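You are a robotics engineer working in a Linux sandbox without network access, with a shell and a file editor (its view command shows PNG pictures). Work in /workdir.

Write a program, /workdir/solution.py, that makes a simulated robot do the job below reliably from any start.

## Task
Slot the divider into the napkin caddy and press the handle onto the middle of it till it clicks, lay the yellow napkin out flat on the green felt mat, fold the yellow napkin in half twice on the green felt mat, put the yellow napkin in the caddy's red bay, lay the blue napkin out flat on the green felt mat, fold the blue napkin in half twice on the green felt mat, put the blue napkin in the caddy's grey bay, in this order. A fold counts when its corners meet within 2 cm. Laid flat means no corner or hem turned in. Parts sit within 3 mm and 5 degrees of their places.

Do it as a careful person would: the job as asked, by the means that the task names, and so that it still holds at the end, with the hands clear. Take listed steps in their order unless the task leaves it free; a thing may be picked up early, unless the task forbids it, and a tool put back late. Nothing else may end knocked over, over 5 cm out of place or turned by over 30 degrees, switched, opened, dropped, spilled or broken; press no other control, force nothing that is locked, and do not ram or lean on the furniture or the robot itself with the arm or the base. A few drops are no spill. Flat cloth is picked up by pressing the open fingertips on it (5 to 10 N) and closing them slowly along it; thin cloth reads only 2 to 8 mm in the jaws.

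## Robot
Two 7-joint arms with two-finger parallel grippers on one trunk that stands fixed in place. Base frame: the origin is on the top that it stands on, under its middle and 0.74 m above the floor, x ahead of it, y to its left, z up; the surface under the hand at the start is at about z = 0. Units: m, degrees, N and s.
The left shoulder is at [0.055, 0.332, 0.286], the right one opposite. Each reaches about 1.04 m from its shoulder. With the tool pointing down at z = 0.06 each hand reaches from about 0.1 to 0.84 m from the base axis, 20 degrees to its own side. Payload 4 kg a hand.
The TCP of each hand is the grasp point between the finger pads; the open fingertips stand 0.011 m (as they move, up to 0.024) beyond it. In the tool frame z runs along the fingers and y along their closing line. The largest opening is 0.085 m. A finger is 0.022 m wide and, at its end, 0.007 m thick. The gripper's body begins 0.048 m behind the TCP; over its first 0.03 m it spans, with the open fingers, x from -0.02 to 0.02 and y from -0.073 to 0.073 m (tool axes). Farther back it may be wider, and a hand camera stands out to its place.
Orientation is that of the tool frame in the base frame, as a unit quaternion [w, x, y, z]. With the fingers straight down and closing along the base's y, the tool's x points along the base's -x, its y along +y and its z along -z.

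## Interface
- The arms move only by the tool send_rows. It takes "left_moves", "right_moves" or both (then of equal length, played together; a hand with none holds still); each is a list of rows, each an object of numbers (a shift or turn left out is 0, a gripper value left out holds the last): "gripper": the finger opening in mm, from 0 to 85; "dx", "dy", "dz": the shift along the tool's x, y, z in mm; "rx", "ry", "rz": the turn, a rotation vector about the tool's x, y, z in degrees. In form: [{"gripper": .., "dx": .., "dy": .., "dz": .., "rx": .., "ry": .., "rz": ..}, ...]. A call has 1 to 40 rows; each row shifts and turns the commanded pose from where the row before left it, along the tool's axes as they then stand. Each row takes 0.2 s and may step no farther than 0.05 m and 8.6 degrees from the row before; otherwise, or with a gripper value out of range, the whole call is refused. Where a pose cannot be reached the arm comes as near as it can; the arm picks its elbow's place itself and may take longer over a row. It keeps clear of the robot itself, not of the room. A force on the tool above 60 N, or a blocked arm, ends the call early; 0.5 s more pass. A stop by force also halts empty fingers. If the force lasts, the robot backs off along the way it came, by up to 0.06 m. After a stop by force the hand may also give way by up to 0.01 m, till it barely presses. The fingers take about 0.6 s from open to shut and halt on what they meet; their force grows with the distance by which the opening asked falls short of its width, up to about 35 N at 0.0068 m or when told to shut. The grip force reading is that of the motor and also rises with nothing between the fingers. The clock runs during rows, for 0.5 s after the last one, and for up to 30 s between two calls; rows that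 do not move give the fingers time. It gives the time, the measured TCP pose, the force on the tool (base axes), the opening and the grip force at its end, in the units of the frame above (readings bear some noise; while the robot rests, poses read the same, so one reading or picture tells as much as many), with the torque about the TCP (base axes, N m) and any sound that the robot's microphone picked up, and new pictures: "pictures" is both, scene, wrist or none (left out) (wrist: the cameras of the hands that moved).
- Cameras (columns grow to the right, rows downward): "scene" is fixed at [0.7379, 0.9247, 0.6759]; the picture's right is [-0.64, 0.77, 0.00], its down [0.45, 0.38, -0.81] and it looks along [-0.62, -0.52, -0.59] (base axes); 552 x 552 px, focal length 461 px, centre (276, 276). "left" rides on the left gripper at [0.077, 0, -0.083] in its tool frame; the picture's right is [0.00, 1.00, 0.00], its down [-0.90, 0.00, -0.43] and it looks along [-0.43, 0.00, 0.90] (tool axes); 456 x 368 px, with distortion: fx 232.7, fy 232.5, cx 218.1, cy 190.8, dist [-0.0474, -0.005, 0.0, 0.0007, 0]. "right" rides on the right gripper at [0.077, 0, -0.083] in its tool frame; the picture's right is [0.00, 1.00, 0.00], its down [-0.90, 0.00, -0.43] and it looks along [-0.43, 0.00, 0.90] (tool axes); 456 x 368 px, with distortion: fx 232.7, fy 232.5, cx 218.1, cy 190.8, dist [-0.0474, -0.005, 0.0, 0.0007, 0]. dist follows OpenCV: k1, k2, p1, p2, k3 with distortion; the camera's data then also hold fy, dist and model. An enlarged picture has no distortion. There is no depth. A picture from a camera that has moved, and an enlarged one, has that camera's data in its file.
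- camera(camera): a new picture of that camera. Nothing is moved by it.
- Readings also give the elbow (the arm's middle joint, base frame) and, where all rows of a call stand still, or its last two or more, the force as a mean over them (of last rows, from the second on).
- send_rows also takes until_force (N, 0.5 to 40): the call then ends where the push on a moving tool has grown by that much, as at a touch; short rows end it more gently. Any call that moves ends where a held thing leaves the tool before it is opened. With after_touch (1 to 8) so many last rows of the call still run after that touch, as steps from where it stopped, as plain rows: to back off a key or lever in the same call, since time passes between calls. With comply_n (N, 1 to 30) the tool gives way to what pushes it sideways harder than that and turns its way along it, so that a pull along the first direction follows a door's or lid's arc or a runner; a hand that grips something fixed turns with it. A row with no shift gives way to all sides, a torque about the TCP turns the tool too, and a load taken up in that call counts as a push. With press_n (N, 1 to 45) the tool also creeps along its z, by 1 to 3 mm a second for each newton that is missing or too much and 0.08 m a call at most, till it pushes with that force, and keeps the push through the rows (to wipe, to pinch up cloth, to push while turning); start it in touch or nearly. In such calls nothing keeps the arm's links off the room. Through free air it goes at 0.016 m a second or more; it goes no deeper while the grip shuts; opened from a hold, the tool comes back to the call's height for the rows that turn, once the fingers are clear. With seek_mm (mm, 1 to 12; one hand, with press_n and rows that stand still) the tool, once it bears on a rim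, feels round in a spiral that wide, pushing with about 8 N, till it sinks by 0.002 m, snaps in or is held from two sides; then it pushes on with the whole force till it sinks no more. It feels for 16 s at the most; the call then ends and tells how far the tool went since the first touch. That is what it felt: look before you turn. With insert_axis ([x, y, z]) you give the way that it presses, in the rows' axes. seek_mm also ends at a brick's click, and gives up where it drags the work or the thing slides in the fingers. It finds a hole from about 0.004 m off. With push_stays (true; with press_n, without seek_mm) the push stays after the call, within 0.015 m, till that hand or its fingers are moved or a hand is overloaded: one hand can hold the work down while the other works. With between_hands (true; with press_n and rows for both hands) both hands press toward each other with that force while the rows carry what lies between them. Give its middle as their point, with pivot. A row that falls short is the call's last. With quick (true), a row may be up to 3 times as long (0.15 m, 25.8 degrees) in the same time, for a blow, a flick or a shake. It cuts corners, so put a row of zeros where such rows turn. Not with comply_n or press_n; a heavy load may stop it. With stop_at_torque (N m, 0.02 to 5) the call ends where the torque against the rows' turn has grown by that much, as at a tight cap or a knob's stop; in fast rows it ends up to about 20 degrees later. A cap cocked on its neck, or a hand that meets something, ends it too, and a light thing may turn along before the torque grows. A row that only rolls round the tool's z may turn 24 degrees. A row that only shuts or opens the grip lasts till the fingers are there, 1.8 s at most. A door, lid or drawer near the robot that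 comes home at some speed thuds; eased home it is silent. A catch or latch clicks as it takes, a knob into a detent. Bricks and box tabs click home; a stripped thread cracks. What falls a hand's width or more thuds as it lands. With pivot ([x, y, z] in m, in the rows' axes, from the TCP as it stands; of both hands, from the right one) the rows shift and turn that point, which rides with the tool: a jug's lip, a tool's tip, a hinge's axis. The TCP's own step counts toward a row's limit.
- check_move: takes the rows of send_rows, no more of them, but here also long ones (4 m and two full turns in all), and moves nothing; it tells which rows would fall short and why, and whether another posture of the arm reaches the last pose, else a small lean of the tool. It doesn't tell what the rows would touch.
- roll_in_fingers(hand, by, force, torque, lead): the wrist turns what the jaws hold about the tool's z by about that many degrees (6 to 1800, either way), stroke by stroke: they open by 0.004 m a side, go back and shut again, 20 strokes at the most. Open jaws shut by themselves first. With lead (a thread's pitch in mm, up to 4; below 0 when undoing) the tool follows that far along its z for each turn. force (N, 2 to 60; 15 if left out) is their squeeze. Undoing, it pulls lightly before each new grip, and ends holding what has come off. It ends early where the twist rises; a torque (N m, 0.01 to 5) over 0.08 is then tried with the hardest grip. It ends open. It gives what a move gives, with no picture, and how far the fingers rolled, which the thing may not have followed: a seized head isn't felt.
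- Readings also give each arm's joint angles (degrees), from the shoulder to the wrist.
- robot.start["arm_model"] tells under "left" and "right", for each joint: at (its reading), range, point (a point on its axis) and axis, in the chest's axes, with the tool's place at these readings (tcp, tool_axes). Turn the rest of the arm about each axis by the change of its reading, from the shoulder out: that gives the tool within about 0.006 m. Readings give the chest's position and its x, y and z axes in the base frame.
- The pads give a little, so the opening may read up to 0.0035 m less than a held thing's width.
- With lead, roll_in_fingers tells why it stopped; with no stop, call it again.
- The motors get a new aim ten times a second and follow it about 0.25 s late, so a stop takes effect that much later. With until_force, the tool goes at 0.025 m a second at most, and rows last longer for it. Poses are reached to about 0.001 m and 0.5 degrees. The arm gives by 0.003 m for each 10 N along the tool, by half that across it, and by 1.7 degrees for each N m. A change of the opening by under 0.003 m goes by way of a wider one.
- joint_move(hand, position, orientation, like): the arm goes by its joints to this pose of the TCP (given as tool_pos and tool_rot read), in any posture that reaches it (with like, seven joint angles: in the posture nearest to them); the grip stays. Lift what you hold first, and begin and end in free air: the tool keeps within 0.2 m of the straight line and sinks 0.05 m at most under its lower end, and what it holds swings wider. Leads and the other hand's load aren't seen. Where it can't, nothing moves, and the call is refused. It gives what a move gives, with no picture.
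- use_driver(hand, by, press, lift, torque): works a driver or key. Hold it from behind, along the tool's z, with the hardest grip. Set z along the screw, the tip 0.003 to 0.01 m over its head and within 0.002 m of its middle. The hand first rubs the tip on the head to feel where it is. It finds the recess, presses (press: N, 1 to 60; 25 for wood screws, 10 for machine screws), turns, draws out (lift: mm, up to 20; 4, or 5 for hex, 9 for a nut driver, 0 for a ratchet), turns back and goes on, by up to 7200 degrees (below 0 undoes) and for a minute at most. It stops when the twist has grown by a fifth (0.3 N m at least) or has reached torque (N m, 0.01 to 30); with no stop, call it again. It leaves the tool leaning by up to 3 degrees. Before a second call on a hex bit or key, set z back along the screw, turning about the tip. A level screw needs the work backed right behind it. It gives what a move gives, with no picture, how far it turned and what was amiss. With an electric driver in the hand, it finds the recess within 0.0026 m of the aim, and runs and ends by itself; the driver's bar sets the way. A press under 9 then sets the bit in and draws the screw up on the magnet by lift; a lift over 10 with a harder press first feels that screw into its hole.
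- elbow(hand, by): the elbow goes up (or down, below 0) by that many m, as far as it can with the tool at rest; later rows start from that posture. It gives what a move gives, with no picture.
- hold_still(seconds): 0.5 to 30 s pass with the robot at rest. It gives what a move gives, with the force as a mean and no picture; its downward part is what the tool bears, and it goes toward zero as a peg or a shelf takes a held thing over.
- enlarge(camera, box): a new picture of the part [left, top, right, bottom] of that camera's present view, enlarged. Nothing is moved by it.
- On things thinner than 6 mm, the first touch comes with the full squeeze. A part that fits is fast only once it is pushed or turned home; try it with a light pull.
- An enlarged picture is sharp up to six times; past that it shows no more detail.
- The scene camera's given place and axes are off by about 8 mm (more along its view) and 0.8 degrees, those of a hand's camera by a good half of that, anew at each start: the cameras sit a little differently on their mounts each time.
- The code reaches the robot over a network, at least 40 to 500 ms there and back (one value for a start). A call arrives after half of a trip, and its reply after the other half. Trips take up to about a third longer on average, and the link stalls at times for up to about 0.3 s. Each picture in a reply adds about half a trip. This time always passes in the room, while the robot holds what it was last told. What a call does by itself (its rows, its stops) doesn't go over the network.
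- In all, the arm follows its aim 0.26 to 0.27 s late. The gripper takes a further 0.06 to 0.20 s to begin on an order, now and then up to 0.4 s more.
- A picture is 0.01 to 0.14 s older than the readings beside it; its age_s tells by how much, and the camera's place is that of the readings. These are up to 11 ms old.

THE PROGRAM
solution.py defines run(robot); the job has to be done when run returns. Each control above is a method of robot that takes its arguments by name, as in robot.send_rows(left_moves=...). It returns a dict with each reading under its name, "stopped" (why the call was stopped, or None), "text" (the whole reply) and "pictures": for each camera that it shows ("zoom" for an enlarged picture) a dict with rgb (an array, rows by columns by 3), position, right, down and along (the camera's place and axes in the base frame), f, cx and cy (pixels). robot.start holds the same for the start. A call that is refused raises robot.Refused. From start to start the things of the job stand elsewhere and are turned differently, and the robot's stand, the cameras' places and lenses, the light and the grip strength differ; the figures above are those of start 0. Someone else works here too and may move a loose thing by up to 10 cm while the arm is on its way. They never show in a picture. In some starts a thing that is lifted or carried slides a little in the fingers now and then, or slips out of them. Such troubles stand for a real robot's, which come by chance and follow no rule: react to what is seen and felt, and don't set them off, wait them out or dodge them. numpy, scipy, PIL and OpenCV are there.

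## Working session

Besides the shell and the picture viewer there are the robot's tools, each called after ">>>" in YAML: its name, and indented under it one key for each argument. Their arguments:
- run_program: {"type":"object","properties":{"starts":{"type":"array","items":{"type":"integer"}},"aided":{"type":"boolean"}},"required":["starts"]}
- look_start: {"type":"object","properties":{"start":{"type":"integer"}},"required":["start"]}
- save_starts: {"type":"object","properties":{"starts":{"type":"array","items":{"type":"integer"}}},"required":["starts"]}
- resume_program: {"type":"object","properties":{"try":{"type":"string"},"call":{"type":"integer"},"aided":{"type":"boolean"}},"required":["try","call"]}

Start 0 reads:
t: 0.0
left_tool_pos: [0.0654, 0.8027, 0.2964]
left_tool_rot: [0.0, 0.0, 1.0, 0.001]
left_contact_force: [-0.1, 0.2, 0.4]
left_ft_torque: [0.0, -0.01, -0.05]
left_grip_width: 0.0852
left_grasp_force: 0.1
left_joint angles: [-71.4, 24.1, 28.1, 80.0, -11.3, 78.6, -80.4]
left_elbow: [0.1123, 0.4971, 0.6675]
right_tool_pos: [0.3713, 0.0632, 0.3252]
right_tool_rot: [0.0, 0.001, 1.0, 0.001]
right_contact_force: [-0.1, 1.2, -0.2]
right_ft_torque: [0.0, 0.01, -0.04]
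right_grip_width: 0.0852
right_grasp_force: 0.1
right_joint angles: [52.2, 26.5, 1.4, 68.5, -0.7, 84.9, 129.0]
right_elbow: [0.182, -0.1852, 0.6631]
chest position: [0.0001, 0.0, 0.2857]
chest axes: [[1.0, -0.0002, 0.0], [0.0002, 1.0, 0.0], [0.0, 0.0, 1.0]]
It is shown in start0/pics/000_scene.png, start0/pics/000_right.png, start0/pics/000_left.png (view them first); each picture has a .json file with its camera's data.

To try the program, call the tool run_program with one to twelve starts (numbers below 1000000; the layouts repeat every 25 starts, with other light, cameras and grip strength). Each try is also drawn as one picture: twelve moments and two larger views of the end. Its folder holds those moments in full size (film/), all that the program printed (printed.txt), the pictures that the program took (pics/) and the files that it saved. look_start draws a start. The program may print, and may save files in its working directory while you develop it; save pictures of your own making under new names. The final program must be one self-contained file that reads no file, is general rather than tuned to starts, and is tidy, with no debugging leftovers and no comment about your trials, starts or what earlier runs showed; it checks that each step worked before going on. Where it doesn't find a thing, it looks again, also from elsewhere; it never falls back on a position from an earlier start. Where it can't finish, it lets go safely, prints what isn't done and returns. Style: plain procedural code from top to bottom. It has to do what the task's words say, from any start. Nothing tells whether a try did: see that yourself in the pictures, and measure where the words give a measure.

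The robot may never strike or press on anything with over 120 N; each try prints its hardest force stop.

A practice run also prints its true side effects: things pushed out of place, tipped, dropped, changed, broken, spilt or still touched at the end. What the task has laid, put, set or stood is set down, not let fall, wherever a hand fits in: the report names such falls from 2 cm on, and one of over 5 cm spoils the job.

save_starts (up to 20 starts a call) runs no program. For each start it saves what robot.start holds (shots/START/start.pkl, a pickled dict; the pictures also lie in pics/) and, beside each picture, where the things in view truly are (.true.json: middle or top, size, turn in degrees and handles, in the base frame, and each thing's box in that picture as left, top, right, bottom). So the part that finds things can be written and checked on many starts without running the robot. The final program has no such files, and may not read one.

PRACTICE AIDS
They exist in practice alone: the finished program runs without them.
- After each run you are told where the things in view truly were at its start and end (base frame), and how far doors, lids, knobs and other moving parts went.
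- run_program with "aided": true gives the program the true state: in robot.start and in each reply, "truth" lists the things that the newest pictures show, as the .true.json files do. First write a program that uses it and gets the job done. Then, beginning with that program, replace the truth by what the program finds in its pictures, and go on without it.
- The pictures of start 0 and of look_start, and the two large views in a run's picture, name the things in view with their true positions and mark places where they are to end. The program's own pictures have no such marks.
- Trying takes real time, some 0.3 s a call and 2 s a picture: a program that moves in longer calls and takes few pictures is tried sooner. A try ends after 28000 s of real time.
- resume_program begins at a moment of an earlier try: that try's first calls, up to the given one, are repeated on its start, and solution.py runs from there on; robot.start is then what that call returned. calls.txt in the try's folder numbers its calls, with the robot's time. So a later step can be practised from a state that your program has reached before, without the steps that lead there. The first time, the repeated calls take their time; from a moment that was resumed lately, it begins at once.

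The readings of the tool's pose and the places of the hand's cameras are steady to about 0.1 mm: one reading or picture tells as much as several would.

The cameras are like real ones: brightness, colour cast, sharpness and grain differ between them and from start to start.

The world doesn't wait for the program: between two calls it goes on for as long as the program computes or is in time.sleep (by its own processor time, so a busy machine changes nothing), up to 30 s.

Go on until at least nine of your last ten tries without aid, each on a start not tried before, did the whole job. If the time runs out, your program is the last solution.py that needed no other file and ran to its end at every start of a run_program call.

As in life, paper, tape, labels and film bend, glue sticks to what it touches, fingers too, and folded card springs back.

```bash
cd /workdir; ls -laR . | head -50; cat start0/pics/*.json; nproc; free -g; python3 -V
```

```text
.:
total 16
drwxr-xr-x  4 agent agent 4096 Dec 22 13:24 .
drwxr-xr-x 22 root  root  4096 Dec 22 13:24 ..
drwxr-xr-x  2 agent agent 4096 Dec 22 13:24 pics
drwxr-xr-x  3 agent agent 4096 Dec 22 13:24 start0

./pics:
total 8
drwxr-xr-x 2 agent agent 4096 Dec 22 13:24 .
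drwxr-xr-x 4 agent agent 4096 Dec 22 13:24 ..

./start0:
total 12
drwxr-xr-x 3 agent agent 4096 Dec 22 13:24 .
drwxr-xr-x 4 agent agent 4096 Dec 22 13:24 ..
drwxr-xr-x 2 agent agent 4096 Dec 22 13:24 pics

./start0/pics:
total 808
drwxr-xr-x 2 agent agent   4096 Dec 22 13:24 .
drwxr-xr-x 3 agent agent   4096 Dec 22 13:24 ..
-rw-r--r-- 1 agent agent    269 Jan  1  1970 000_left.json
-rw-r--r-- 1 agent agent 195111 Jan  1  1970 000_left.png
-rw-r--r-- 1 agent agent    270 Jan  1  1970 000_right.json
-rw-r--r-- 1 agent agent 207341 Jan  1  1970 000_right.png
-rw-r--r-- 1 agent agent    198 Jan  1  1970 000_scene.json
-rw-r--r-- 1 agent agent 398293 Jan  1  1970 000_scene.png
{"position": [-0.0116, 0.8024, 0.3795], "right": [0.0014, 1.0, 0.0015], "down": [0.903, -0.0019, 0.4296], "along": [0.4296, 0.0007, -0.903], "f": 232.7, "cx": 218.1, "cy": 190.8, "fy": 232.5, "dist": [-0.0474, -0.005, 0.0, 0.0007, 0], "model": "radial", "age_s": 0.082}{"position": [0.2942, 0.0631, 0.4084], "right": [0.0023, 1.0, 0.0014], "down": [0.9032, -0.0026, 0.4291], "along": [0.4291, 0.0003, -0.9032], "f": 232.7, "cx": 218.1, "cy": 190.8, "fy": 232.5, "dist": [-0.0474, -0.005, 0.0, 0.0007, 0], "model": "radial", "age_s": 0.087}{"position": [0.7379, 0.9247, 0.6759], "right": [-0.6405, 0.7679, 0.0], "down": [0.4505, 0.3758, -0.8098], "along": [-0.6219, -0.5187, -0.5867], "f": 461.4, "cx": 276.0, "cy": 276.0, "age_s": 0.083}2
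               total        used        free      shared  buff/cache   available
Mem:               3           0           3           0           0           3
Swap:              0           0           0
Python 3.13.15
```

View /workdir/start0/pics/000_scene.png

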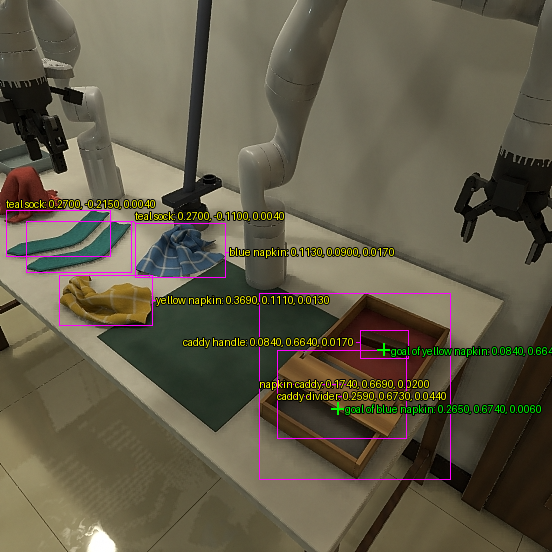

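View /workdir/start0/pics/000_right.png

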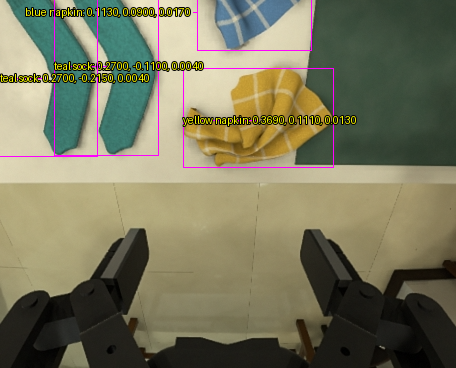

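View /workdir/start0/pics/000_left.png

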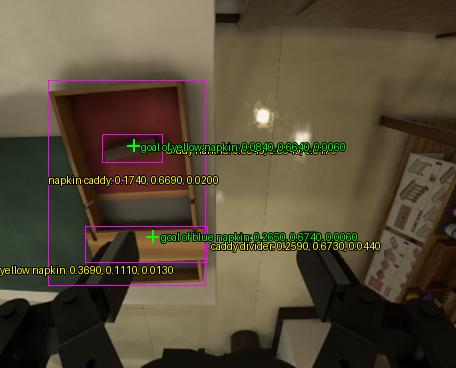

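>>> save_starts:
  starts: [0,1,2,3,4,5,6,7,8,9,10,11,12,13,14,15,16,17,18,19]

```text
shots/0: start.pkl, pics/000_scene.true.json, pics/000_right.true.json, pics/000_left.true.json
shots/1: start.pkl, pics/000_scene.true.json, pics/000_right.true.json, pics/000_left.true.json
shots/2: start.pkl, pics/000_scene.true.json, pics/000_right.true.json, pics/000_left.true.json
shots/3: start.pkl, pics/000_scene.true.json, pics/000_right.true.json, pics/000_left.true.json
shots/4: start.pkl, pics/000_scene.true.json, pics/000_right.true.json, pics/000_left.true.json
shots/5: start.pkl, pics/000_scene.true.json, pics/000_right.true.json, pics/000_left.true.json
shots/6: start.pkl, pics/000_scene.true.json, pics/000_right.true.json, pics/000_left.true.json
shots/7: start.pkl, pics/000_scene.true.json, pics/000_right.true.json, pics/000_left.true.json
shots/8: start.pkl, pics/000_scene.true.json, pics/000_right.true.json, pics/000_left.true.json
shots/9: start.pkl, pics/000_scene.true.json, pics/000_right.true.json, pics/000_left.true.json
shots/10: start.pkl, pics/000_scene.true.json, pics/000_right.true.json, pics/000_left.true.json
shots/11: start.pkl, pics/000_scene.true.json, pics/000_right.true.json, pics/000_left.true.json
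shots/12: start.pkl, pics/000_scene.true.json, pics/000_right.true.json, pics/000_left.true.json
shots/13: start.pkl, pics/000_scene.true.json, pics/000_right.true.json, pics/000_left.true.json
shots/14: start.pkl, pics/000_scene.true.json, pics/000_right.true.json, pics/000_left.true.json
shots/15: start.pkl, pics/000_scene.true.json, pics/000_right.true.json, pics/000_left.true.json
shots/16: start.pkl, pics/000_scene.true.json, pics/000_right.true.json, pics/000_left.true.json
shots/17: start.pkl, pics/000_scene.true.json, pics/000_right.true.json, pics/000_left.true.json
shots/18: start.pkl, pics/000_scene.true.json, pics/000_right.true.json, pics/000_left.true.json
shots/19: start.pkl, pics/000_scene.true.json, pics/000_right.true.json, pics/000_left.true.json
```

>>> look_start:
  start: 1

```text
t: 0.0
left_tool_pos: [0.0623, 0.6765, 0.3381]
left_tool_rot: [0.0, 0.0, 1.0, 0.0]
left_contact_force: [-0.5, 0.2, -0.6]
left_ft_torque: [-0.02, 0.0, -0.01]
left_grip_width: 0.0852
left_grasp_force: 0.0
left_joint angles: [-87.1, 5.0, 3.1, 95.5, -0.3, 79.5, -89.8]
left_elbow: [0.0612, 0.3679, 0.7021]
right_tool_pos: [0.3716, 0.06, 0.2835]
right_tool_rot: [0.0, 0.001, 1.0, 0.001]
right_contact_force: [-0.7, 0.4, 1.4]
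right_ft_torque: [-0.01, -0.02, 0.0]
right_grip_width: 0.0852
right_grasp_force: 0.1
right_joint angles: [52.1, 27.1, 1.5, 75.2, -0.8, 77.6, 129.3]
right_elbow: [0.182, -0.1816, 0.6612]
chest position: [-0.0, -0.0001, 0.2857]
chest axes: [[1.0, -0.0002, 0.0], [0.0002, 1.0, 0.0], [0.0, 0.0, 1.0]]
pictures: runs/002_start1/pics/000_scene.png, runs/002_start1/pics/000_right.png, runs/002_start1/pics/000_left.png
```

>>> save_starts:
  starts: [20,21,22,23,24,25,26,27,50,51]

```text
shots/20: start.pkl, pics/000_scene.true.json, pics/000_right.true.json, pics/000_left.true.json
shots/21: start.pkl, pics/000_scene.true.json, pics/000_right.true.json, pics/000_left.true.json
shots/22: start.pkl, pics/000_scene.true.json, pics/000_right.true.json, pics/000_left.true.json
shots/23: start.pkl, pics/000_scene.true.json, pics/000_right.true.json, pics/000_left.true.json
shots/24: start.pkl, pics/000_scene.true.json, pics/000_right.true.json, pics/000_left.true.json
shots/25: start.pkl, pics/000_scene.true.json, pics/000_right.true.json, pics/000_left.true.json
shots/26: start.pkl, pics/000_scene.true.json, pics/000_right.true.json, pics/000_left.true.json
shots/27: start.pkl, pics/000_scene.true.json, pics/000_right.true.json, pics/000_left.true.json
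shots/50: start.pkl, pics/000_scene.true.json, pics/000_right.true.json, pics/000_left.true.json
shots/51: start.pkl, pics/000_scene.true.json, pics/000_right.true.json, pics/000_left.true.json
```

```bash
cd /workdir; ls shots/0 shots/0/pics; cat shots/0/pics/000_scene.true.json; echo; cat shots/1/pics/000_scene.true.json; echo; python3 -c "
import pickle
d=pickle.load(open('shots/0/start.pkl','rb'))
for k,v in d.items():
    if k=='pictures':
        for c,p in v.items(): print(c,{a:(b if a!='rgb' else b.shape) for a,b in p.items()})
    else: print(k,repr(v))
"; pip list 2>/dev/null
```

```text
shots/0:
pics
start.pkl

shots/0/pics:
000_left.json
000_left.png
000_left.true.json
000_right.json
000_right.png
000_right.true.json
000_scene.json
000_scene.png
000_scene.true.json
{"time_s": 0.0, "things": [{"name": "napkin caddy", "centre": [0.174, 0.669, 0.02], "size": [0.19, 0.37, 0.04], "yaw": -87.0, "tilt": 0, "foot_top_z": [0.0, 0.04], "box": [259, 293, 450, 479]}, {"name": "caddy divider", "centre": [0.259, 0.673, 0.044], "size": [0.214, 0.007, 0.07], "yaw": -87.0, "tilt": 90, "foot_top_z": [0.04, 0.047], "box": [277, 350, 406, 438]}, {"name": "caddy handle", "centre": [0.084, 0.664, 0.017], "size": [0.09, 0.022, 0.022], "yaw": -77.0, "tilt": 0, "foot_top_z": [0.006, 0.028], "box": [360, 330, 408, 358]}, {"name": "yellow napkin", "centre": [0.369, 0.111, 0.013], "corners": [[0.434, 0.056, 0.016], [0.352, 0.251, 0.01], [0.276, 0.171, 0.014], [0.36, -0.001, 0.002]], "top_z": 0.044, "own_corners": [[0.335, 0.021, 0.001], [0.419, 0.082, 0.001], [0.322, 0.215, 0.004], [0.301, 0.093, 0.001]], "lies_open": 0.34, "box": [59, 275, 152, 325]}, {"name": "green felt mat", "top": [0.25, 0.375, 0.003], "size": [0.346, 0.366], "yaw": 90.0}, {"name": "caddy's red bay", "top": [0.084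, 0.664, 0.006], "size": [0.176, 0.174], "yaw": -87.0}, {"name": "blue napkin", "centre": [0.113, 0.09, 0.017], "corners": [[0.245, 0.07, 0.011], [0.176, 0.18, 0.007], [0.029, 0.131, 0.016], [0.077, 0.015, 0.004]], "top_z": 0.056, "own_corners": [[0.11, 0.062, 0.001], [0.029, 0.131, 0.016], [0.061, 0.197, 0.007], [0.239, 0.081, 0.001]], "lies_open": 0.37, "box": [135, 223, 225, 277]}, {"name": "caddy's grey bay", "top": [0.265, 0.674, 0.006], "size": [0.176, 0.174], "yaw": -87.0}, {"name": "teal sock", "centre": [0.27, -0.11, 0.004], "corners": [[0.411, -0.146, 0.005], [0.398, -0.101, 0.006], [0.119, -0.122, 0.006], [0.147, -0.172, 0.007]], "top_z": 0.012, "own_corners": [[0.413, -0.142, 0.005], [0.276, -0.044, 0.005], [0.119, -0.122, 0.006], [0.147, -0.172, 0.007]], "lies_open": 1.0, "neck": [0.299, -0.114, 0.001], "box": [26, 221, 131, 272]}, {"name": "teal sock", "centre": [0.27, -0.215, 0.004], "corners": [[0.411, -0.251, 0.005], [0.398, -0.206, 0.006], [0.119, -0.227, 0.006], [0.147, -0.277, 0.007]], "top_z": 0.012, "own_corners": [[0.413, -0.247, 0.005], [0.276, -0.149, 0.005], [0.119, -0.227, 0.006], [0.147, -0.277, 0.007]], "lies_open": 1.0, "neck": [0.299, -0.219, 0.001], "box": [6, 210, 110, 256]}]}
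{"time_s": 0.0, "things": [{"name": "napkin caddy", "centre": [0.131, 0.664, 0.02], "size": [0.19, 0.37, 0.04], "yaw": -84.0, "tilt": 0, "foot_top_z": [0.0, 0.04], "box": [363, 204, 535, 373]}, {"name": "caddy divider", "centre": [0.215, 0.674, 0.044], "size": [0.214, 0.007, 0.07], "yaw": -84.0, "tilt": 90, "foot_top_z": [0.04, 0.047], "box": [397, 281, 524, 331]}, {"name": "caddy handle", "centre": [0.041, 0.655, 0.017], "size": [0.09, 0.022, 0.022], "yaw": -74.0, "tilt": 0, "foot_top_z": [0.006, 0.028], "box": [399, 237, 444, 261]}, {"name": "yellow napkin", "centre": [0.398, 0.154, 0.018], "corners": [[0.452, 0.098, 0.009], [0.36, 0.287, 0.02], [0.304, 0.19, 0.009], [0.408, 0.041, 0.009]], "top_z": 0.05, "own_corners": [[0.379, 0.054, 0.001], [0.441, 0.123, 0.001], [0.346, 0.256, 0.007], [0.353, 0.126, 0.001]], "lies_open": 0.31, "box": [98, 379, 253, 467]}, {"name": "green felt mat", "top": [0.25, 0.375, 0.003], "size": [0.346, 0.366], "yaw": 90.0}, {"name": "caddy's red bay", "top": [0.041, 0.654, 0.006], "size": [0.176, 0.174], "yaw": -84.0}, {"name": "blue napkin", "centre": [0.13, 0.07, 0.017], "corners": [[0.24, 0.125, 0.001], [0.148, 0.18, 0.002], [0.035, 0.152, 0.002], [0.132, -0.017, 0.001]], "top_z": 0.055, "own_corners": [[0.137, 0.017, 0.001], [0.049, 0.093, 0.01], [0.035, 0.152, 0.002], [0.24, 0.125, 0.001]], "lies_open": 0.39, "box": [85, 269, 191, 354]}, {"name": "caddy's grey bay", "top": [0.221, 0.674, 0.006], "size": [0.176, 0.174], "yaw": -84.0}, {"name": "teal sock", "centre": [0.27, -0.11, 0.004], "corners": [[0.411, -0.146, 0.005], [0.398, -0.101, 0.006], [0.119, -0.122, 0.006], [0.147, -0.172, 0.007]], "top_z": 0.012, "own_corners": [[0.413, -0.142, 0.005], [0.276, -0.044, 0.005], [0.119, -0.122, 0.006], [0.147, -0.172, 0.007]], "lies_open": 1.0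, "neck": [0.299, -0.114, 0.001], "box": [0, 310, 59, 450]}, {"name": "teal sock", "centre": [0.27, -0.215, 0.004], "corners": [[0.411, -0.251, 0.005], [0.398, -0.206, 0.006], [0.119, -0.227, 0.006], [0.147, -0.277, 0.007]], "top_z": 0.012, "own_corners": [[0.413, -0.247, 0.005], [0.276, -0.149, 0.005], [0.119, -0.227, 0.006], [0.147, -0.277, 0.007]], "lies_open": 1.0, "neck": [0.299, -0.219, 0.001]}]}
stopped None
text 't: 0.0\nleft_tool_pos: [0.0654, 0.8027, 0.2964]\nleft_tool_rot: [0.0, 0.0, 1.0, 0.001]\nleft_contact_force: [-0.1, 0.2, 0.4]\nleft_ft_torque: [0.0, -0.01, -0.05]\nleft_grip_width: 0.0852\nleft_grasp_force: 0.1\nleft_joint angles: [-71.4, 24.1, 28.1, 80.0, -11.3, 78.6, -80.4]\nleft_elbow: [0.1123, 0.4971, 0.6675]\nright_tool_pos: [0.3713, 0.0632, 0.3252]\nright_tool_rot: [0.0, 0.001, 1.0, 0.001]\nright_contact_force: [-0.1, 1.2, -0.2]\nright_ft_torque: [0.0, 0.01, -0.04]\nright_grip_width: 0.0852\nright_grasp_force: 0.1\nright_joint angles: [52.2, 26.5, 1.4, 68.5, -0.7, 84.9, 129.0]\nright_elbow: [0.182, -0.1852, 0.6631]\nchest position: [0.0001, 0.0, 0.2857]\nchest axes: [[1.0, -0.0002, 0.0], [0.0002, 1.0, 0.0], [0.0, 0.0, 1.0]]'
t 0.0
left_tool_pos [0.0654, 0.8027, 0.2964]
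left_tool_rot [0.0, 0.0, 1.0, 0.001]
left_contact_force [-0.1, 0.2, 0.4]
left_ft_torque [0.0, -0.01, -0.05]
left_grip_width 0.0852
left_grasp_force 0.1
left_joint angles [-71.4, 24.1, 28.1, 80.0, -11.3, 78.6, -80.4]
left_elbow [0.1123, 0.4971, 0.6675]
right_tool_pos [0.3713, 0.0632, 0.3252]
right_tool_rot [0.0, 0.001, 1.0, 0.001]
right_contact_force [-0.1, 1.2, -0.2]
right_ft_torque [0.0, 0.01, -0.04]
right_grip_width 0.0852
right_grasp_force 0.1
right_joint angles [52.2, 26.5, 1.4, 68.5, -0.7, 84.9, 129.0]
right_elbow [0.182, -0.1852, 0.6631]
chest position [0.0001, 0.0, 0.2857]
chest axes [[1.0, -0.0002, 0.0], [0.0002, 1.0, 0.0], [0.0, 0.0, 1.0]]
scene {'position': array([0.7379, 0.9247, 0.6759]), 'right': array([-0.6405,  0.7679,  0.    ]), 'down': array([ 0.4505,  0.3758, -0.8098]), 'along': array([-0.6219, -0.5187, -0.5867]), 'f': 461.4, 'cx': 276.0, 'cy': 276.0, 'age_s': 0.083, 'rgb': (552, 552, 3)}
right {'position': array([0.2942, 0.0631, 0.4084]), 'right': array([0.0023, 1.    , 0.0014]), 'down': array([ 0.9032, -0.0026,  0.4291]), 'along': array([ 4.291e-01,  3.000e-04, -9.032e-01]), 'f': 232.7, 'cx': 218.1, 'cy': 190.8, 'fy': 232.5, 'dist': array([-0.0474, -0.005 ,  0.    ,  0.0007,  0.    ]), 'model': 'radial', 'age_s': 0.087, 'rgb': (368, 456, 3)}
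left {'position': array([-0.0116,  0.8024,  0.3795]), 'right': array([0.0014, 1.    , 0.0015]), 'down': array([ 0.903 , -0.0019,  0.4296]), 'along': array([ 4.296e-01,  7.000e-04, -9.030e-01]), 'f': 232.7, 'cx': 218.1, 'cy': 190.8, 'fy': 232.5, 'dist': array([-0.0474, -0.005 ,  0.    ,  0.0007,  0.    ]), 'model': 'radial', 'age_s': 0.082, 'rgb': (368, 456, 3)}
arm_model {'left': {'at': [-71.38, 24.11, 28.08, 79.96, -11.31, 78.63, -80.39], 'range': [[-175.0, 175.0], [-126.0, 126.0], [-175.0, 175.0], [2.0, 145.0], [-175.0, 175.0], [-117.0, 117.0], [-175.0, 175.0]], 'point': [[0.06, 0.33, -0.1283], [0.0549, 0.3317, 0.0], [0.0763, 0.4152, 0.1921], [0.11, 0.4974, 0.3829], [0.0821, 0.6998, 0.3408], [0.065, 0.8022, 0.3201], [0.0651, 0.8025, 0.1526]], 'axis': [[0.0, 0.0, -1.0], [-0.9477, 0.3193, 0.0], [0.1304, 0.3871, 0.9128], [-0.9733, -0.1255, 0.1923], [-0.1633, 0.967, -0.1957], [-0.986, -0.1666, 0.0], [-0.0002, 0.0014, -1.0]], 'slides': [False, False, False, False, False, False, False], 'tcp': [0.0651, 0.8027, 0.0106], 'tool_axes': [[-1.0, 0.0003, 0.0002], [0.0004, 1.0, 0.0014], [-0.0002, 0.0014, -1.0]]}, 'right': {'at': [52.24, 26.5, 1.37, 68.55, -0.7, 84.91, 128.98], 'range': [[-175.0, 175.0], [-126.0, 126.0], [-175.0, 175.0], [2.0, 145.0], [-175.0, 175.0], [-117.0, 117.0], [-175.0, 175.0]], 'point': [[0.06, -0.33, -0.1283], [0.0642, -0.3333, 0.0], [0.1268, -0.263, 0.1883], [0.1793, -0.1847, 0.3765], [0.3051, -0.0195, 0.3581], [0.3714, 0.0626, 0.3488], [0.3712, 0.063, 0.1814]], 'axis': [[0.0, 0.0, 1.0], [-0.7906, 0.6123, 0.0], [-0.2732, -0.3528, -0.8949], [-0.7773, 0.629, -0.0106], [-0.6273, -0.7738, 0.0879], [-0.7767, 0.6299, 0.0016], [0.0007, -0.0016, 1.0]], 'slides': [False, False, False, False, False, False, False], 'tcp': [0.3711, 0.0632, 0.0393], 'tool_axes': [[-1.0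, 0.0011, 0.0007], [0.0011, 1.0, 0.0016], [-0.0007, 0.0016, -1.0]]}}
```

View /workdir/view/sc0.png

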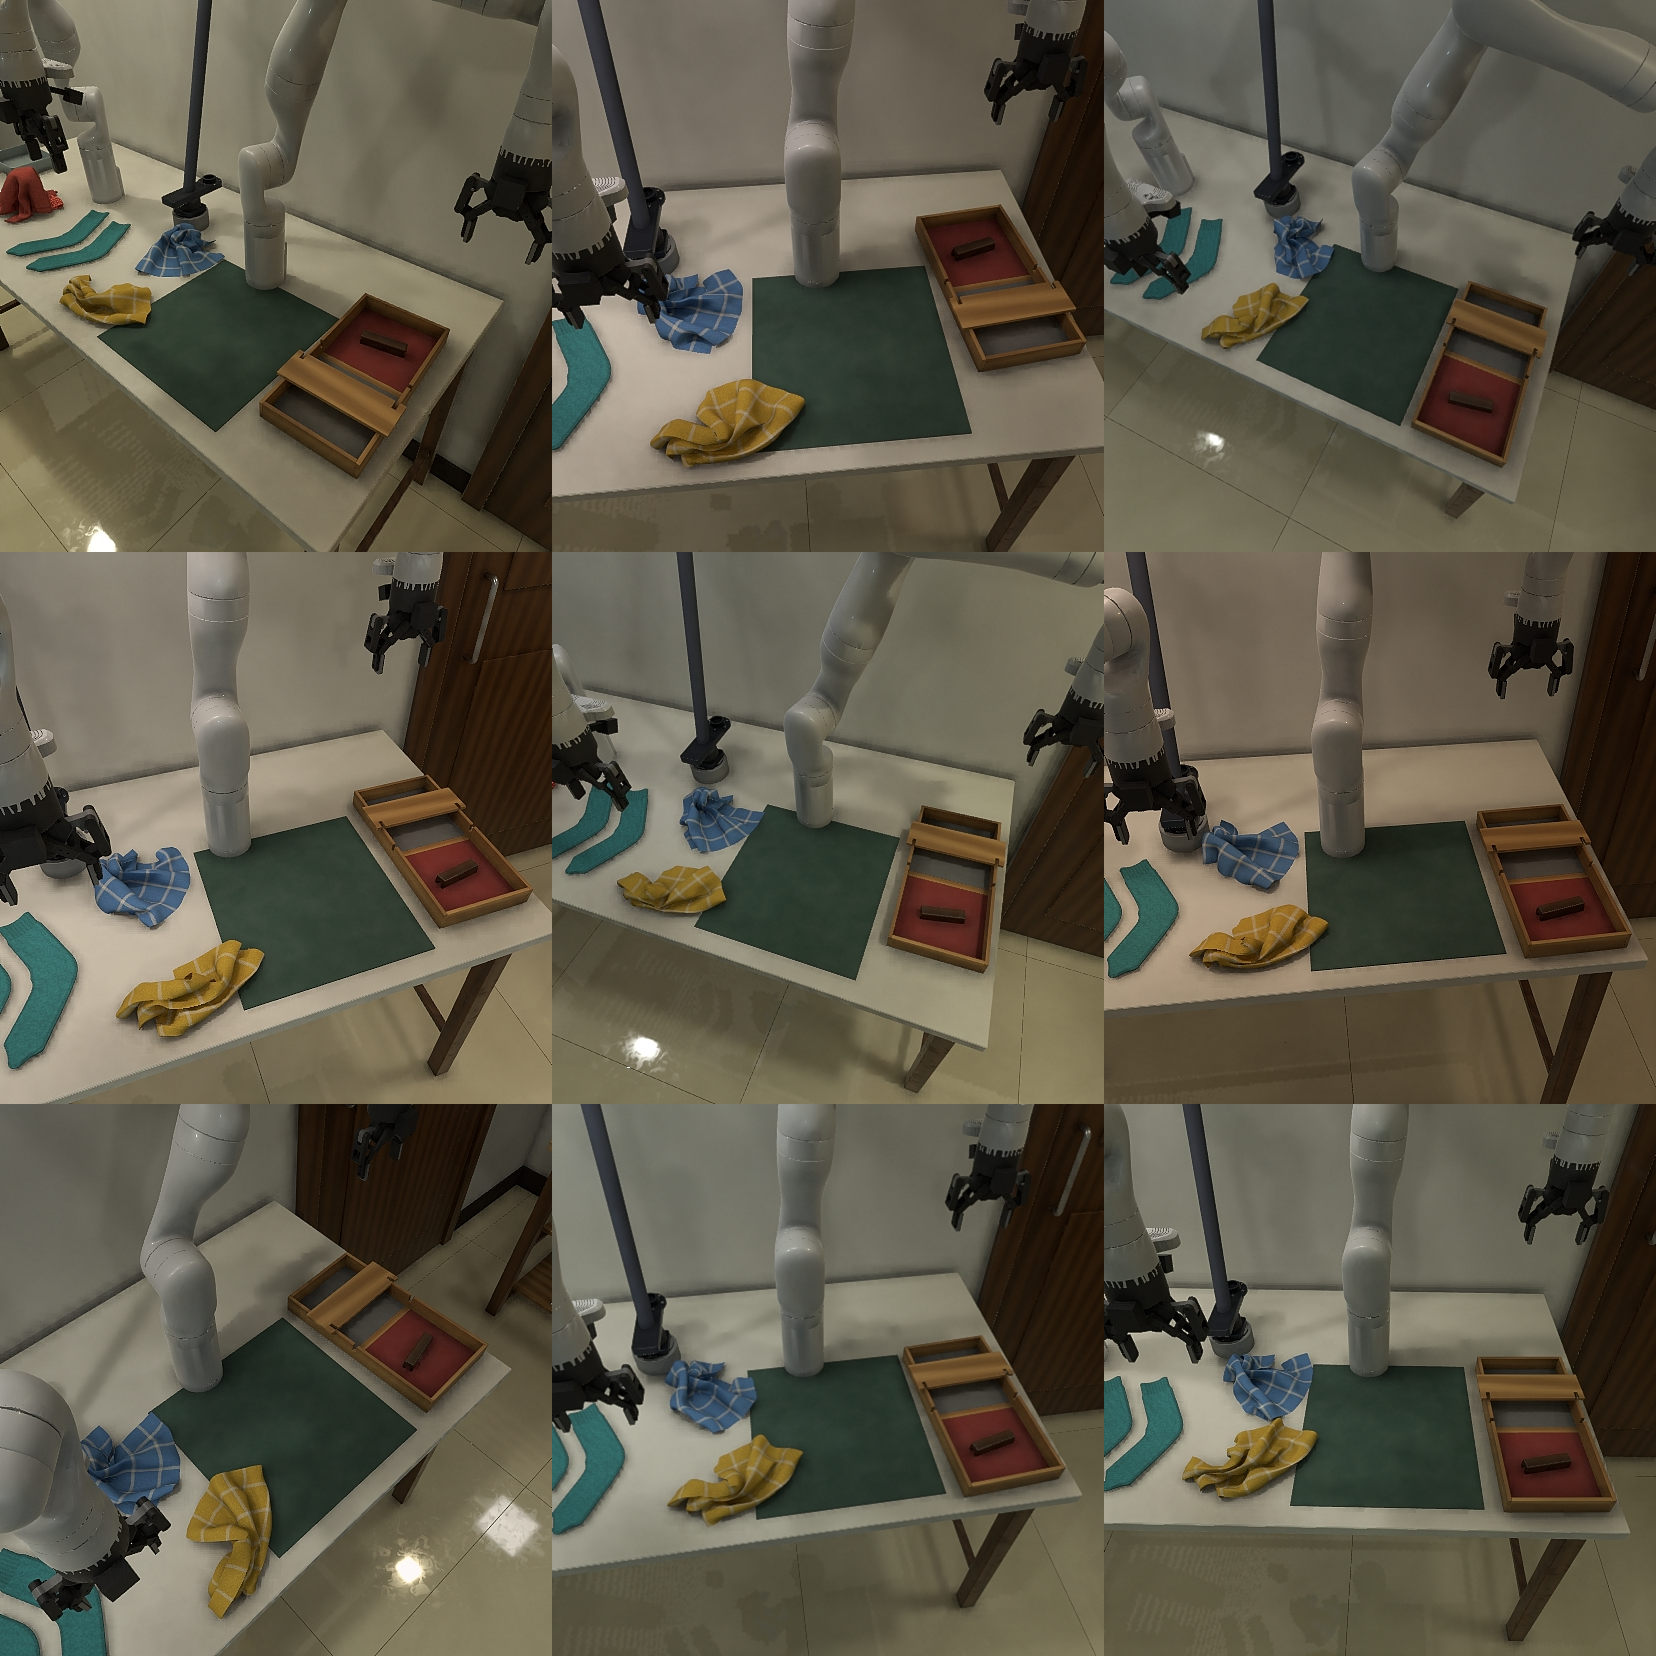

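View /workdir/view/sc1.png

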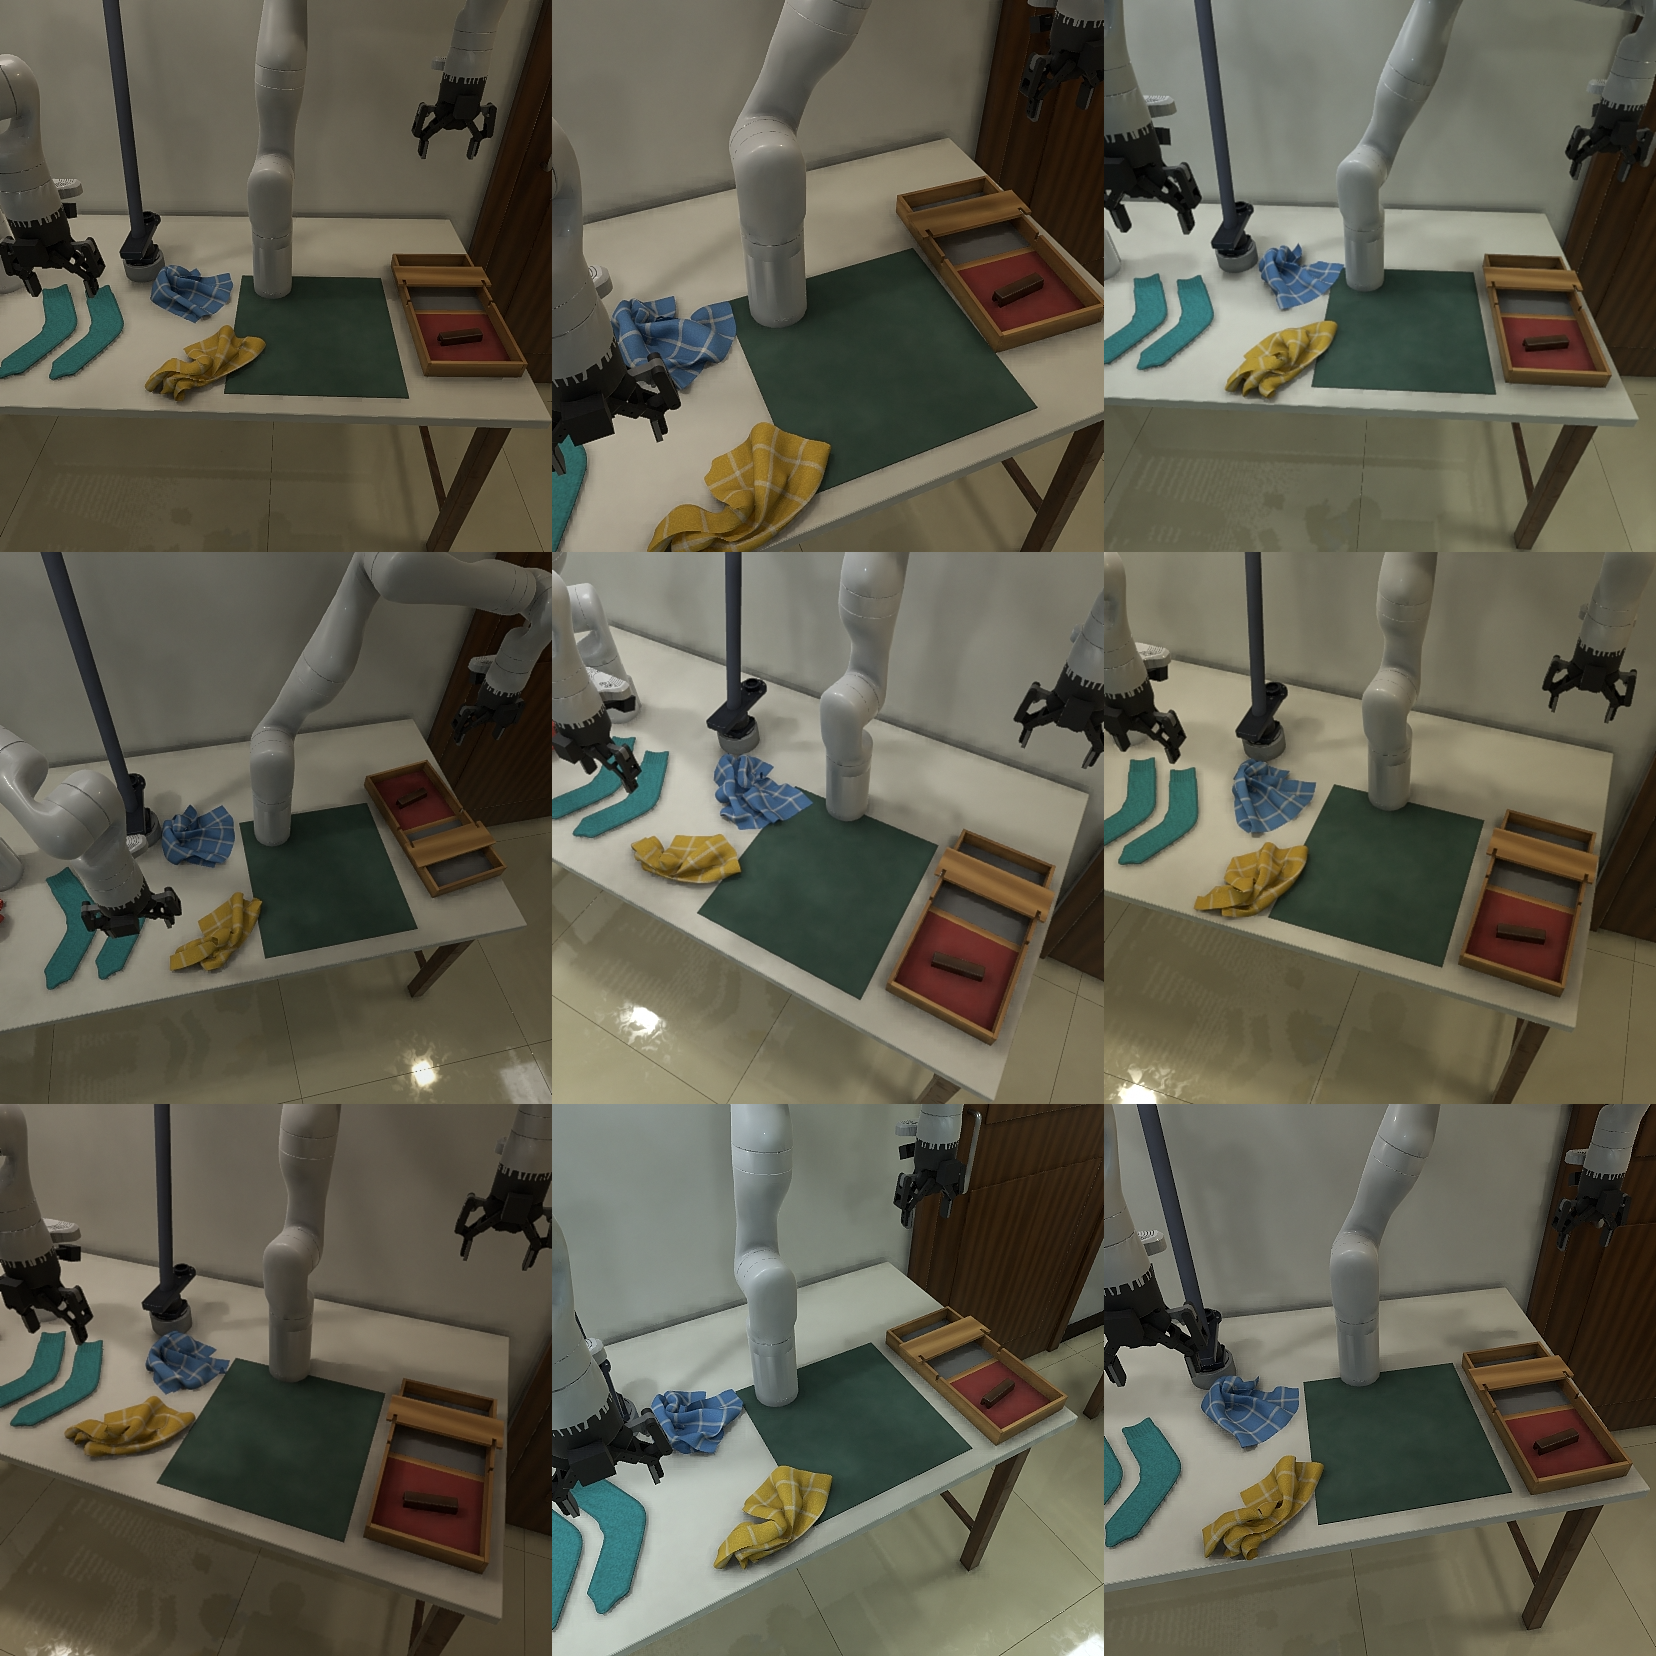

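```bash
cd /workdir; python3 - <<'E'
import json,numpy as np
for s in range(25):
    T={}
    for c in ('scene','left','right'):
        for t in json.load(open(f'shots/{s}/pics/000_{c}.true.json'))['things']:
            T.setdefault(t['name'],t)
    print(s,T['yellow napkin']['own_corners'],T['blue napkin']['own_corners'])
E
python3 - <<'E'
import pickle
for s in range(4):
    d=pickle.load(open(f'/workdir/shots/{s}/start.pkl','rb'))
    print(d['arm_model']['left']['point'][:2],d['arm_model']['right']['point'][:2])
    for c in ('left','right'):
        p=d['pictures'][c]; print(p['position']-d[c+'_tool_pos'],p['right'],p['along'],p['f'],p['cx'],p['dist'])
E
```

```text
0 [[0.335, 0.021, 0.001], [0.419, 0.082, 0.001], [0.322, 0.215, 0.004], [0.301, 0.093, 0.001]] [[0.11, 0.062, 0.001], [0.029, 0.131, 0.016], [0.061, 0.197, 0.007], [0.239, 0.081, 0.001]]
1 [[0.379, 0.054, 0.001], [0.441, 0.123, 0.001], [0.346, 0.256, 0.007], [0.353, 0.126, 0.001]] [[0.137, 0.017, 0.001], [0.049, 0.093, 0.01], [0.035, 0.152, 0.002], [0.24, 0.125, 0.001]]
2 [[0.42, 0.04, 0.001], [0.43, 0.131, 0.001], [0.247, 0.202, 0.006], [0.325, 0.079, 0.001]] [[0.101, 0.076, 0.001], [0.017, 0.142, 0.028], [0.082, 0.211, 0.007], [0.158, 0.114, 0.003]]
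3 [[0.356, 0.071, 0.001], [0.432, 0.139, 0.002], [0.328, 0.29, 0.006], [0.326, 0.157, 0.001]] [[0.115, 0.084, 0.01], [0.019, 0.133, 0.009], [0.034, 0.212, 0.003], [0.212, 0.145, 0.001]]
4 [[0.371, 0.003, 0.002], [0.428, 0.071, 0.001], [0.337, 0.21, 0.007], [0.329, 0.079, 0.001]] [[0.162, 0.036, 0.001], [0.067, 0.104, 0.007], [0.095, 0.207, 0.005], [0.259, 0.091, 0.001]]
5 [[0.305, 0.053, 0.001], [0.35, 0.122, 0.001], [0.27, 0.259, 0.005], [0.267, 0.125, 0.001]] [[0.088, 0.096, 0.01], [-0.014, 0.076, 0.029], [-0.027, 0.206, 0.001], [0.171, 0.178, 0.001]]
6 [[0.413, 0.069, 0.001], [0.431, 0.152, 0.001], [0.286, 0.242, 0.005], [0.305, 0.11, 0.001]] [[0.132, 0.047, 0.001], [0.028, 0.117, 0.006], [0.069, 0.206, 0.005], [0.238, 0.091, 0.001]]
7 [[0.359, 0.057, 0.001], [0.417, 0.141, 0.001], [0.299, 0.26, 0.006], [0.309, 0.14, 0.001]] [[0.093, 0.046, 0.001], [0.04, 0.152, 0.012], [0.089, 0.209, 0.004], [0.217, 0.113, 0.001]]
8 [[0.34, 0.005, 0.001], [0.413, 0.085, 0.001], [0.273, 0.205, 0.011], [0.293, 0.067, 0.001]] [[0.138, 0.056, 0.001], [0.039, 0.107, 0.007], [0.041, 0.185, 0.016], [0.238, 0.124, 0.001]]
9 [[0.347, 0.098, 0.001], [0.402, 0.176, 0.001], [0.246, 0.298, 0.006], [0.27, 0.15, 0.001]] [[0.096, 0.099, 0.004], [-0.004, 0.131, 0.008], [0.003, 0.216, 0.001], [0.193, 0.161, 0.001]]
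10 [[0.353, 0.068, 0.001], [0.415, 0.13, 0.001], [0.318, 0.276, 0.007], [0.304, 0.157, 0.001]] [[0.043, 0.101, 0.004], [-0.028, 0.18, 0.005], [0.016, 0.257, 0.004], [0.159, 0.144, 0.001]]
11 [[0.375, 0.086, 0.001], [0.403, 0.187, 0.001], [0.222, 0.253, 0.007], [0.315, 0.1, 0.001]] [[0.051, 0.111, 0.003], [-0.05, 0.148, 0.029], [0.002, 0.274, 0.001], [0.162, 0.17, 0.001]]
12 [[0.341, 0.05, 0.006], [0.364, 0.141, 0.001], [0.237, 0.251, 0.004], [0.269, 0.116, 0.001]] [[0.047, 0.109, 0.004], [-0.054, 0.132, 0.023], [-0.053, 0.214, 0.001], [0.138, 0.17, 0.001]]
13 [[0.347, 0.001, 0.003], [0.403, 0.069, 0.001], [0.3, 0.187, 0.005], [0.307, 0.047, 0.001]] [[0.131, 0.057, 0.001], [0.037, 0.125, 0.001], [0.091, 0.262, 0.004], [0.218, 0.125, 0.001]]
14 [[0.432, 0.046, 0.001], [0.454, 0.121, 0.001], [0.273, 0.188, 0.015], [0.352, 0.093, 0.001]] [[0.152, 0.021, 0.001], [0.065, 0.094, 0.012], [0.071, 0.16, 0.001], [0.255, 0.074, 0.001]]
15 [[0.363, -0.022, 0.001], [0.411, 0.061, 0.001], [0.266, 0.169, 0.006], [0.32, 0.014, 0.001]] [[0.127, 0.08, 0.002], [0.053, 0.146, 0.001], [0.076, 0.19, 0.001], [0.228, 0.107, 0.001]]
16 [[0.348, 0.092, 0.001], [0.389, 0.167, 0.001], [0.298, 0.295, 0.006], [0.302, 0.163, 0.001]] [[0.041, 0.103, 0.006], [-0.016, 0.195, 0.001], [0.003, 0.248, 0.001], [0.139, 0.153, 0.001]]
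17 [[0.413, 0.015, 0.001], [0.472, 0.099, 0.001], [0.304, 0.193, 0.005], [0.344, 0.067, 0.004]] [[0.118, 0.039, 0.001], [0.037, 0.103, 0.014], [0.082, 0.188, 0.001], [0.235, 0.071, 0.001]]
18 [[0.397, 0.05, 0.001], [0.466, 0.134, 0.001], [0.295, 0.218, 0.003], [0.326, 0.094, 0.001]] [[0.159, 0.061, 0.001], [0.057, 0.135, 0.002], [0.085, 0.235, 0.006], [0.233, 0.148, 0.001]]
19 [[0.347, 0.042, 0.001], [0.384, 0.124, 0.001], [0.259, 0.236, 0.004], [0.288, 0.112, 0.001]] [[0.047, 0.086, 0.004], [-0.024, 0.167, 0.014], [-0.01, 0.245, 0.001], [0.138, 0.134, 0.002]]
20 [[0.376, -0.02, 0.001], [0.412, 0.059, 0.002], [0.328, 0.189, 0.006], [0.335, 0.058, 0.001]] [[0.109, 0.03, 0.001], [0.031, 0.125, 0.001], [0.068, 0.18, 0.003], [0.192, 0.112, 0.001]]
21 [[0.366, 0.123, 0.001], [0.416, 0.196, 0.001], [0.331, 0.312, 0.006], [0.36, 0.178, 0.001]] [[0.162, 0.085, 0.004], [0.069, 0.114, 0.029], [0.079, 0.203, 0.001], [0.251, 0.147, 0.001]]
22 [[0.322, 0.101, 0.001], [0.343, 0.192, 0.006], [0.232, 0.282, 0.006], [0.284, 0.13, 0.001]] [[0.112, 0.046, 0.001], [0.019, 0.137, 0.006], [0.027, 0.21, 0.006], [0.207, 0.11, 0.001]]
23 [[0.328, 0.128, 0.002], [0.365, 0.202, 0.001], [0.273, 0.337, 0.007], [0.279, 0.2, 0.001]] [[0.068, 0.134, 0.001], [-0.012, 0.195, 0.02], [0.013, 0.252, 0.003], [0.176, 0.157, 0.001]]
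24 [[0.362, 0.034, 0.001], [0.398, 0.113, 0.001], [0.277, 0.231, 0.004], [0.298, 0.099, 0.001]] [[0.125, 0.068, 0.001], [0.023, 0.146, 0.007], [0.039, 0.229, 0.001], [0.211, 0.126, 0.001]]
[[0.06, 0.33, -0.1283], [0.0549, 0.3317, 0.0]] [[0.06, -0.33, -0.1283], [0.0642, -0.3333, 0.0]]
[-0.077  -0.0003  0.0831] [0.0014 1.     0.0015] [ 4.296e-01  7.000e-04 -9.030e-01] 232.7 218.1 [-0.0474 -0.005   0.      0.0007  0.    ]
[-0.0771 -0.0001  0.0832] [0.0023 1.     0.0014] [ 4.291e-01  3.000e-04 -9.032e-01] 232.7 218.1 [-0.0474 -0.005   0.      0.0007  0.    ]
[[0.06, 0.33, -0.1283], [0.0546, 0.3303, 0.0]] [[0.06, -0.33, -0.1283], [0.0642, -0.3333, 0.0]]
[-0.0774 -0.0002  0.0833] [2.e-04 1.e+00 5.e-04] [ 4.291e-01  4.000e-04 -9.033e-01] 232.7 218.1 [-0.0474 -0.005   0.      0.0007  0.    ]
[-0.077   0.0002  0.0833] [0.0014 1.     0.0017] [ 0.4288  0.001  -0.9034] 232.7 218.1 [-0.0474 -0.005   0.      0.0007  0.    ]
[[0.06, 0.33, -0.1283], [0.0547, 0.3309, 0.0]] [[0.06, -0.33, -0.1283], [0.0641, -0.3334, 0.0]]
[-0.0765  0.0002  0.083 ] [5.e-04 1.e+00 6.e-04] [ 4.307e-01  3.000e-04 -9.025e-01] 232.7 218.1 [-0.0474 -0.005   0.      0.0007  0.    ]
[-0.0764 -0.0001  0.0827] [9.e-04 1.e+00 5.e-04] [ 4.313e-01  1.000e-04 -9.022e-01] 232.7 218.1 [-0.0474 -0.005   0.      0.0007  0.    ]
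[[0.06, 0.33, -0.1283], [0.0546, 0.3303, 0.0]] [[0.06, -0.33, -0.1283], [0.0643, -0.3333, 0.0]]
[-0.0769 -0.0003  0.0833] [9.0e-04 1.0e+00 1.8e-03] [ 0.4308  0.0011 -0.9025] 232.7 218.1 [-0.0474 -0.005   0.      0.0007  0.    ]
[-0.0769 -0.0003  0.0833] [0.002  1.     0.0033] [ 0.4302  0.0022 -0.9027] 232.7 218.1 [-0.0474 -0.005   0.      0.0007  0.    ]
```

```bash
cd /workdir; cat > solution.py <<'E'
import numpy as np, time, pickle, os, json
from scipy.spatial.transform import Rotation as Rot
S={}
def note(r):
    S['r']=r; return r
def pose(h):
    r=S['r']; q=r[h+'_tool_rot']
    return np.array(r[h+'_tool_pos']),Rot.from_quat([q[1],q[2],q[3],q[0]]).as_matrix()
def down(yaw):
    return Rot.from_euler('z',yaw,degrees=True).as_matrix()@np.diag([-1.,1,-1])
def go(robot,h,p,R,**kw):
    p0,R0=pose(h); p=np.array(p,float)
    rv=Rot.from_matrix(R0.T@R).as_rotvec()
    n=int(max(1,np.ceil(np.linalg.norm(p-p0)/0.04),np.ceil(np.degrees(np.linalg.norm(rv))/8)))
    rows=[];Rc=R0
    for i in range(n):
        d=Rc.T@(p-p0)/n*1000; w=np.degrees(rv)/n
        rows.append(dict(dx=d[0],dy=d[1],dz=d[2],rx=w[0],ry=w[1],rz=w[2]))
        Rc=Rc@Rot.from_rotvec(rv/n).as_matrix()
    t=time.time()
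    r=note(robot.send_rows(**{h+'_moves':rows},**kw))
    print('go',n,time.time()-t,r['t'],r['stopped'],r[h+'_tool_pos'],r[h+'_joint angles'])
    return r
def run(robot):
    note(robot.start)
    print(os.getcwd(),[a for a in dir(robot) if not a.startswith('_')])
    T={t['name']:t for t in robot.start['truth']}
    c=T['napkin caddy']['centre']
    r=go(robot,'left',[c[0]+0.02,c[1],0.22],down(0)@Rot.from_euler('y',25.4,degrees=True).as_matrix(),pictures='wrist')
    print(r['text']); print(r.keys())
    for box in ([128,94,328,274],[60,0,396,368]):
        t=time.time();z=robot.enlarge(camera='left',box=box);print(time.time()-t,z['text'],z.keys(),{k:(v if k!='rgb' else v.shape) for k,v in z['pictures']['zoom'].items()})
    r=go(robot,'left',[c[0]-0.02,c[1]-0.08,0.09],down(0)@Rot.from_euler('y',25.4,degrees=True).as_matrix(),pictures='wrist')
    z=robot.enlarge(camera='left',box=[128,60,328,260])
    b=T['caddy handle']['box']
    for t in robot.start['truth']: print(t['name'],t.get('box'))
    y=T['yellow napkin']['centre']
    r=go(robot,'right',[y[0]+0.1,y[1],0.22],down(0)@Rot.from_euler('y',25.4,degrees=True).as_matrix(),pictures='wrist')
    print(r['text'])
    z=robot.enlarge(camera='right',box=[98,60,338,300])
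    y=T['blue napkin']['centre']
    r=go(robot,'right',[y[0]+0.1,y[1],0.22],down(0)@Rot.from_euler('y',25.4,degrees=True).as_matrix(),pictures='wrist')
    z=robot.enlarge(camera='right',box=[98,60,338,300])
    r=robot.camera(camera='scene'); print(r['text'],r.keys())
    for t in r['truth']:
        if t['name'] in('caddy handle','caddy divider','yellow napkin'):
            b=t['box'];z=robot.enlarge(camera='scene',box=[b[0]-15,b[1]-15,b[2]+15,b[3]+15])
    print(robot.check_move(left_moves=[dict(dy=-300),dict(dx=300)]))
E
```

```text
(no output)
```

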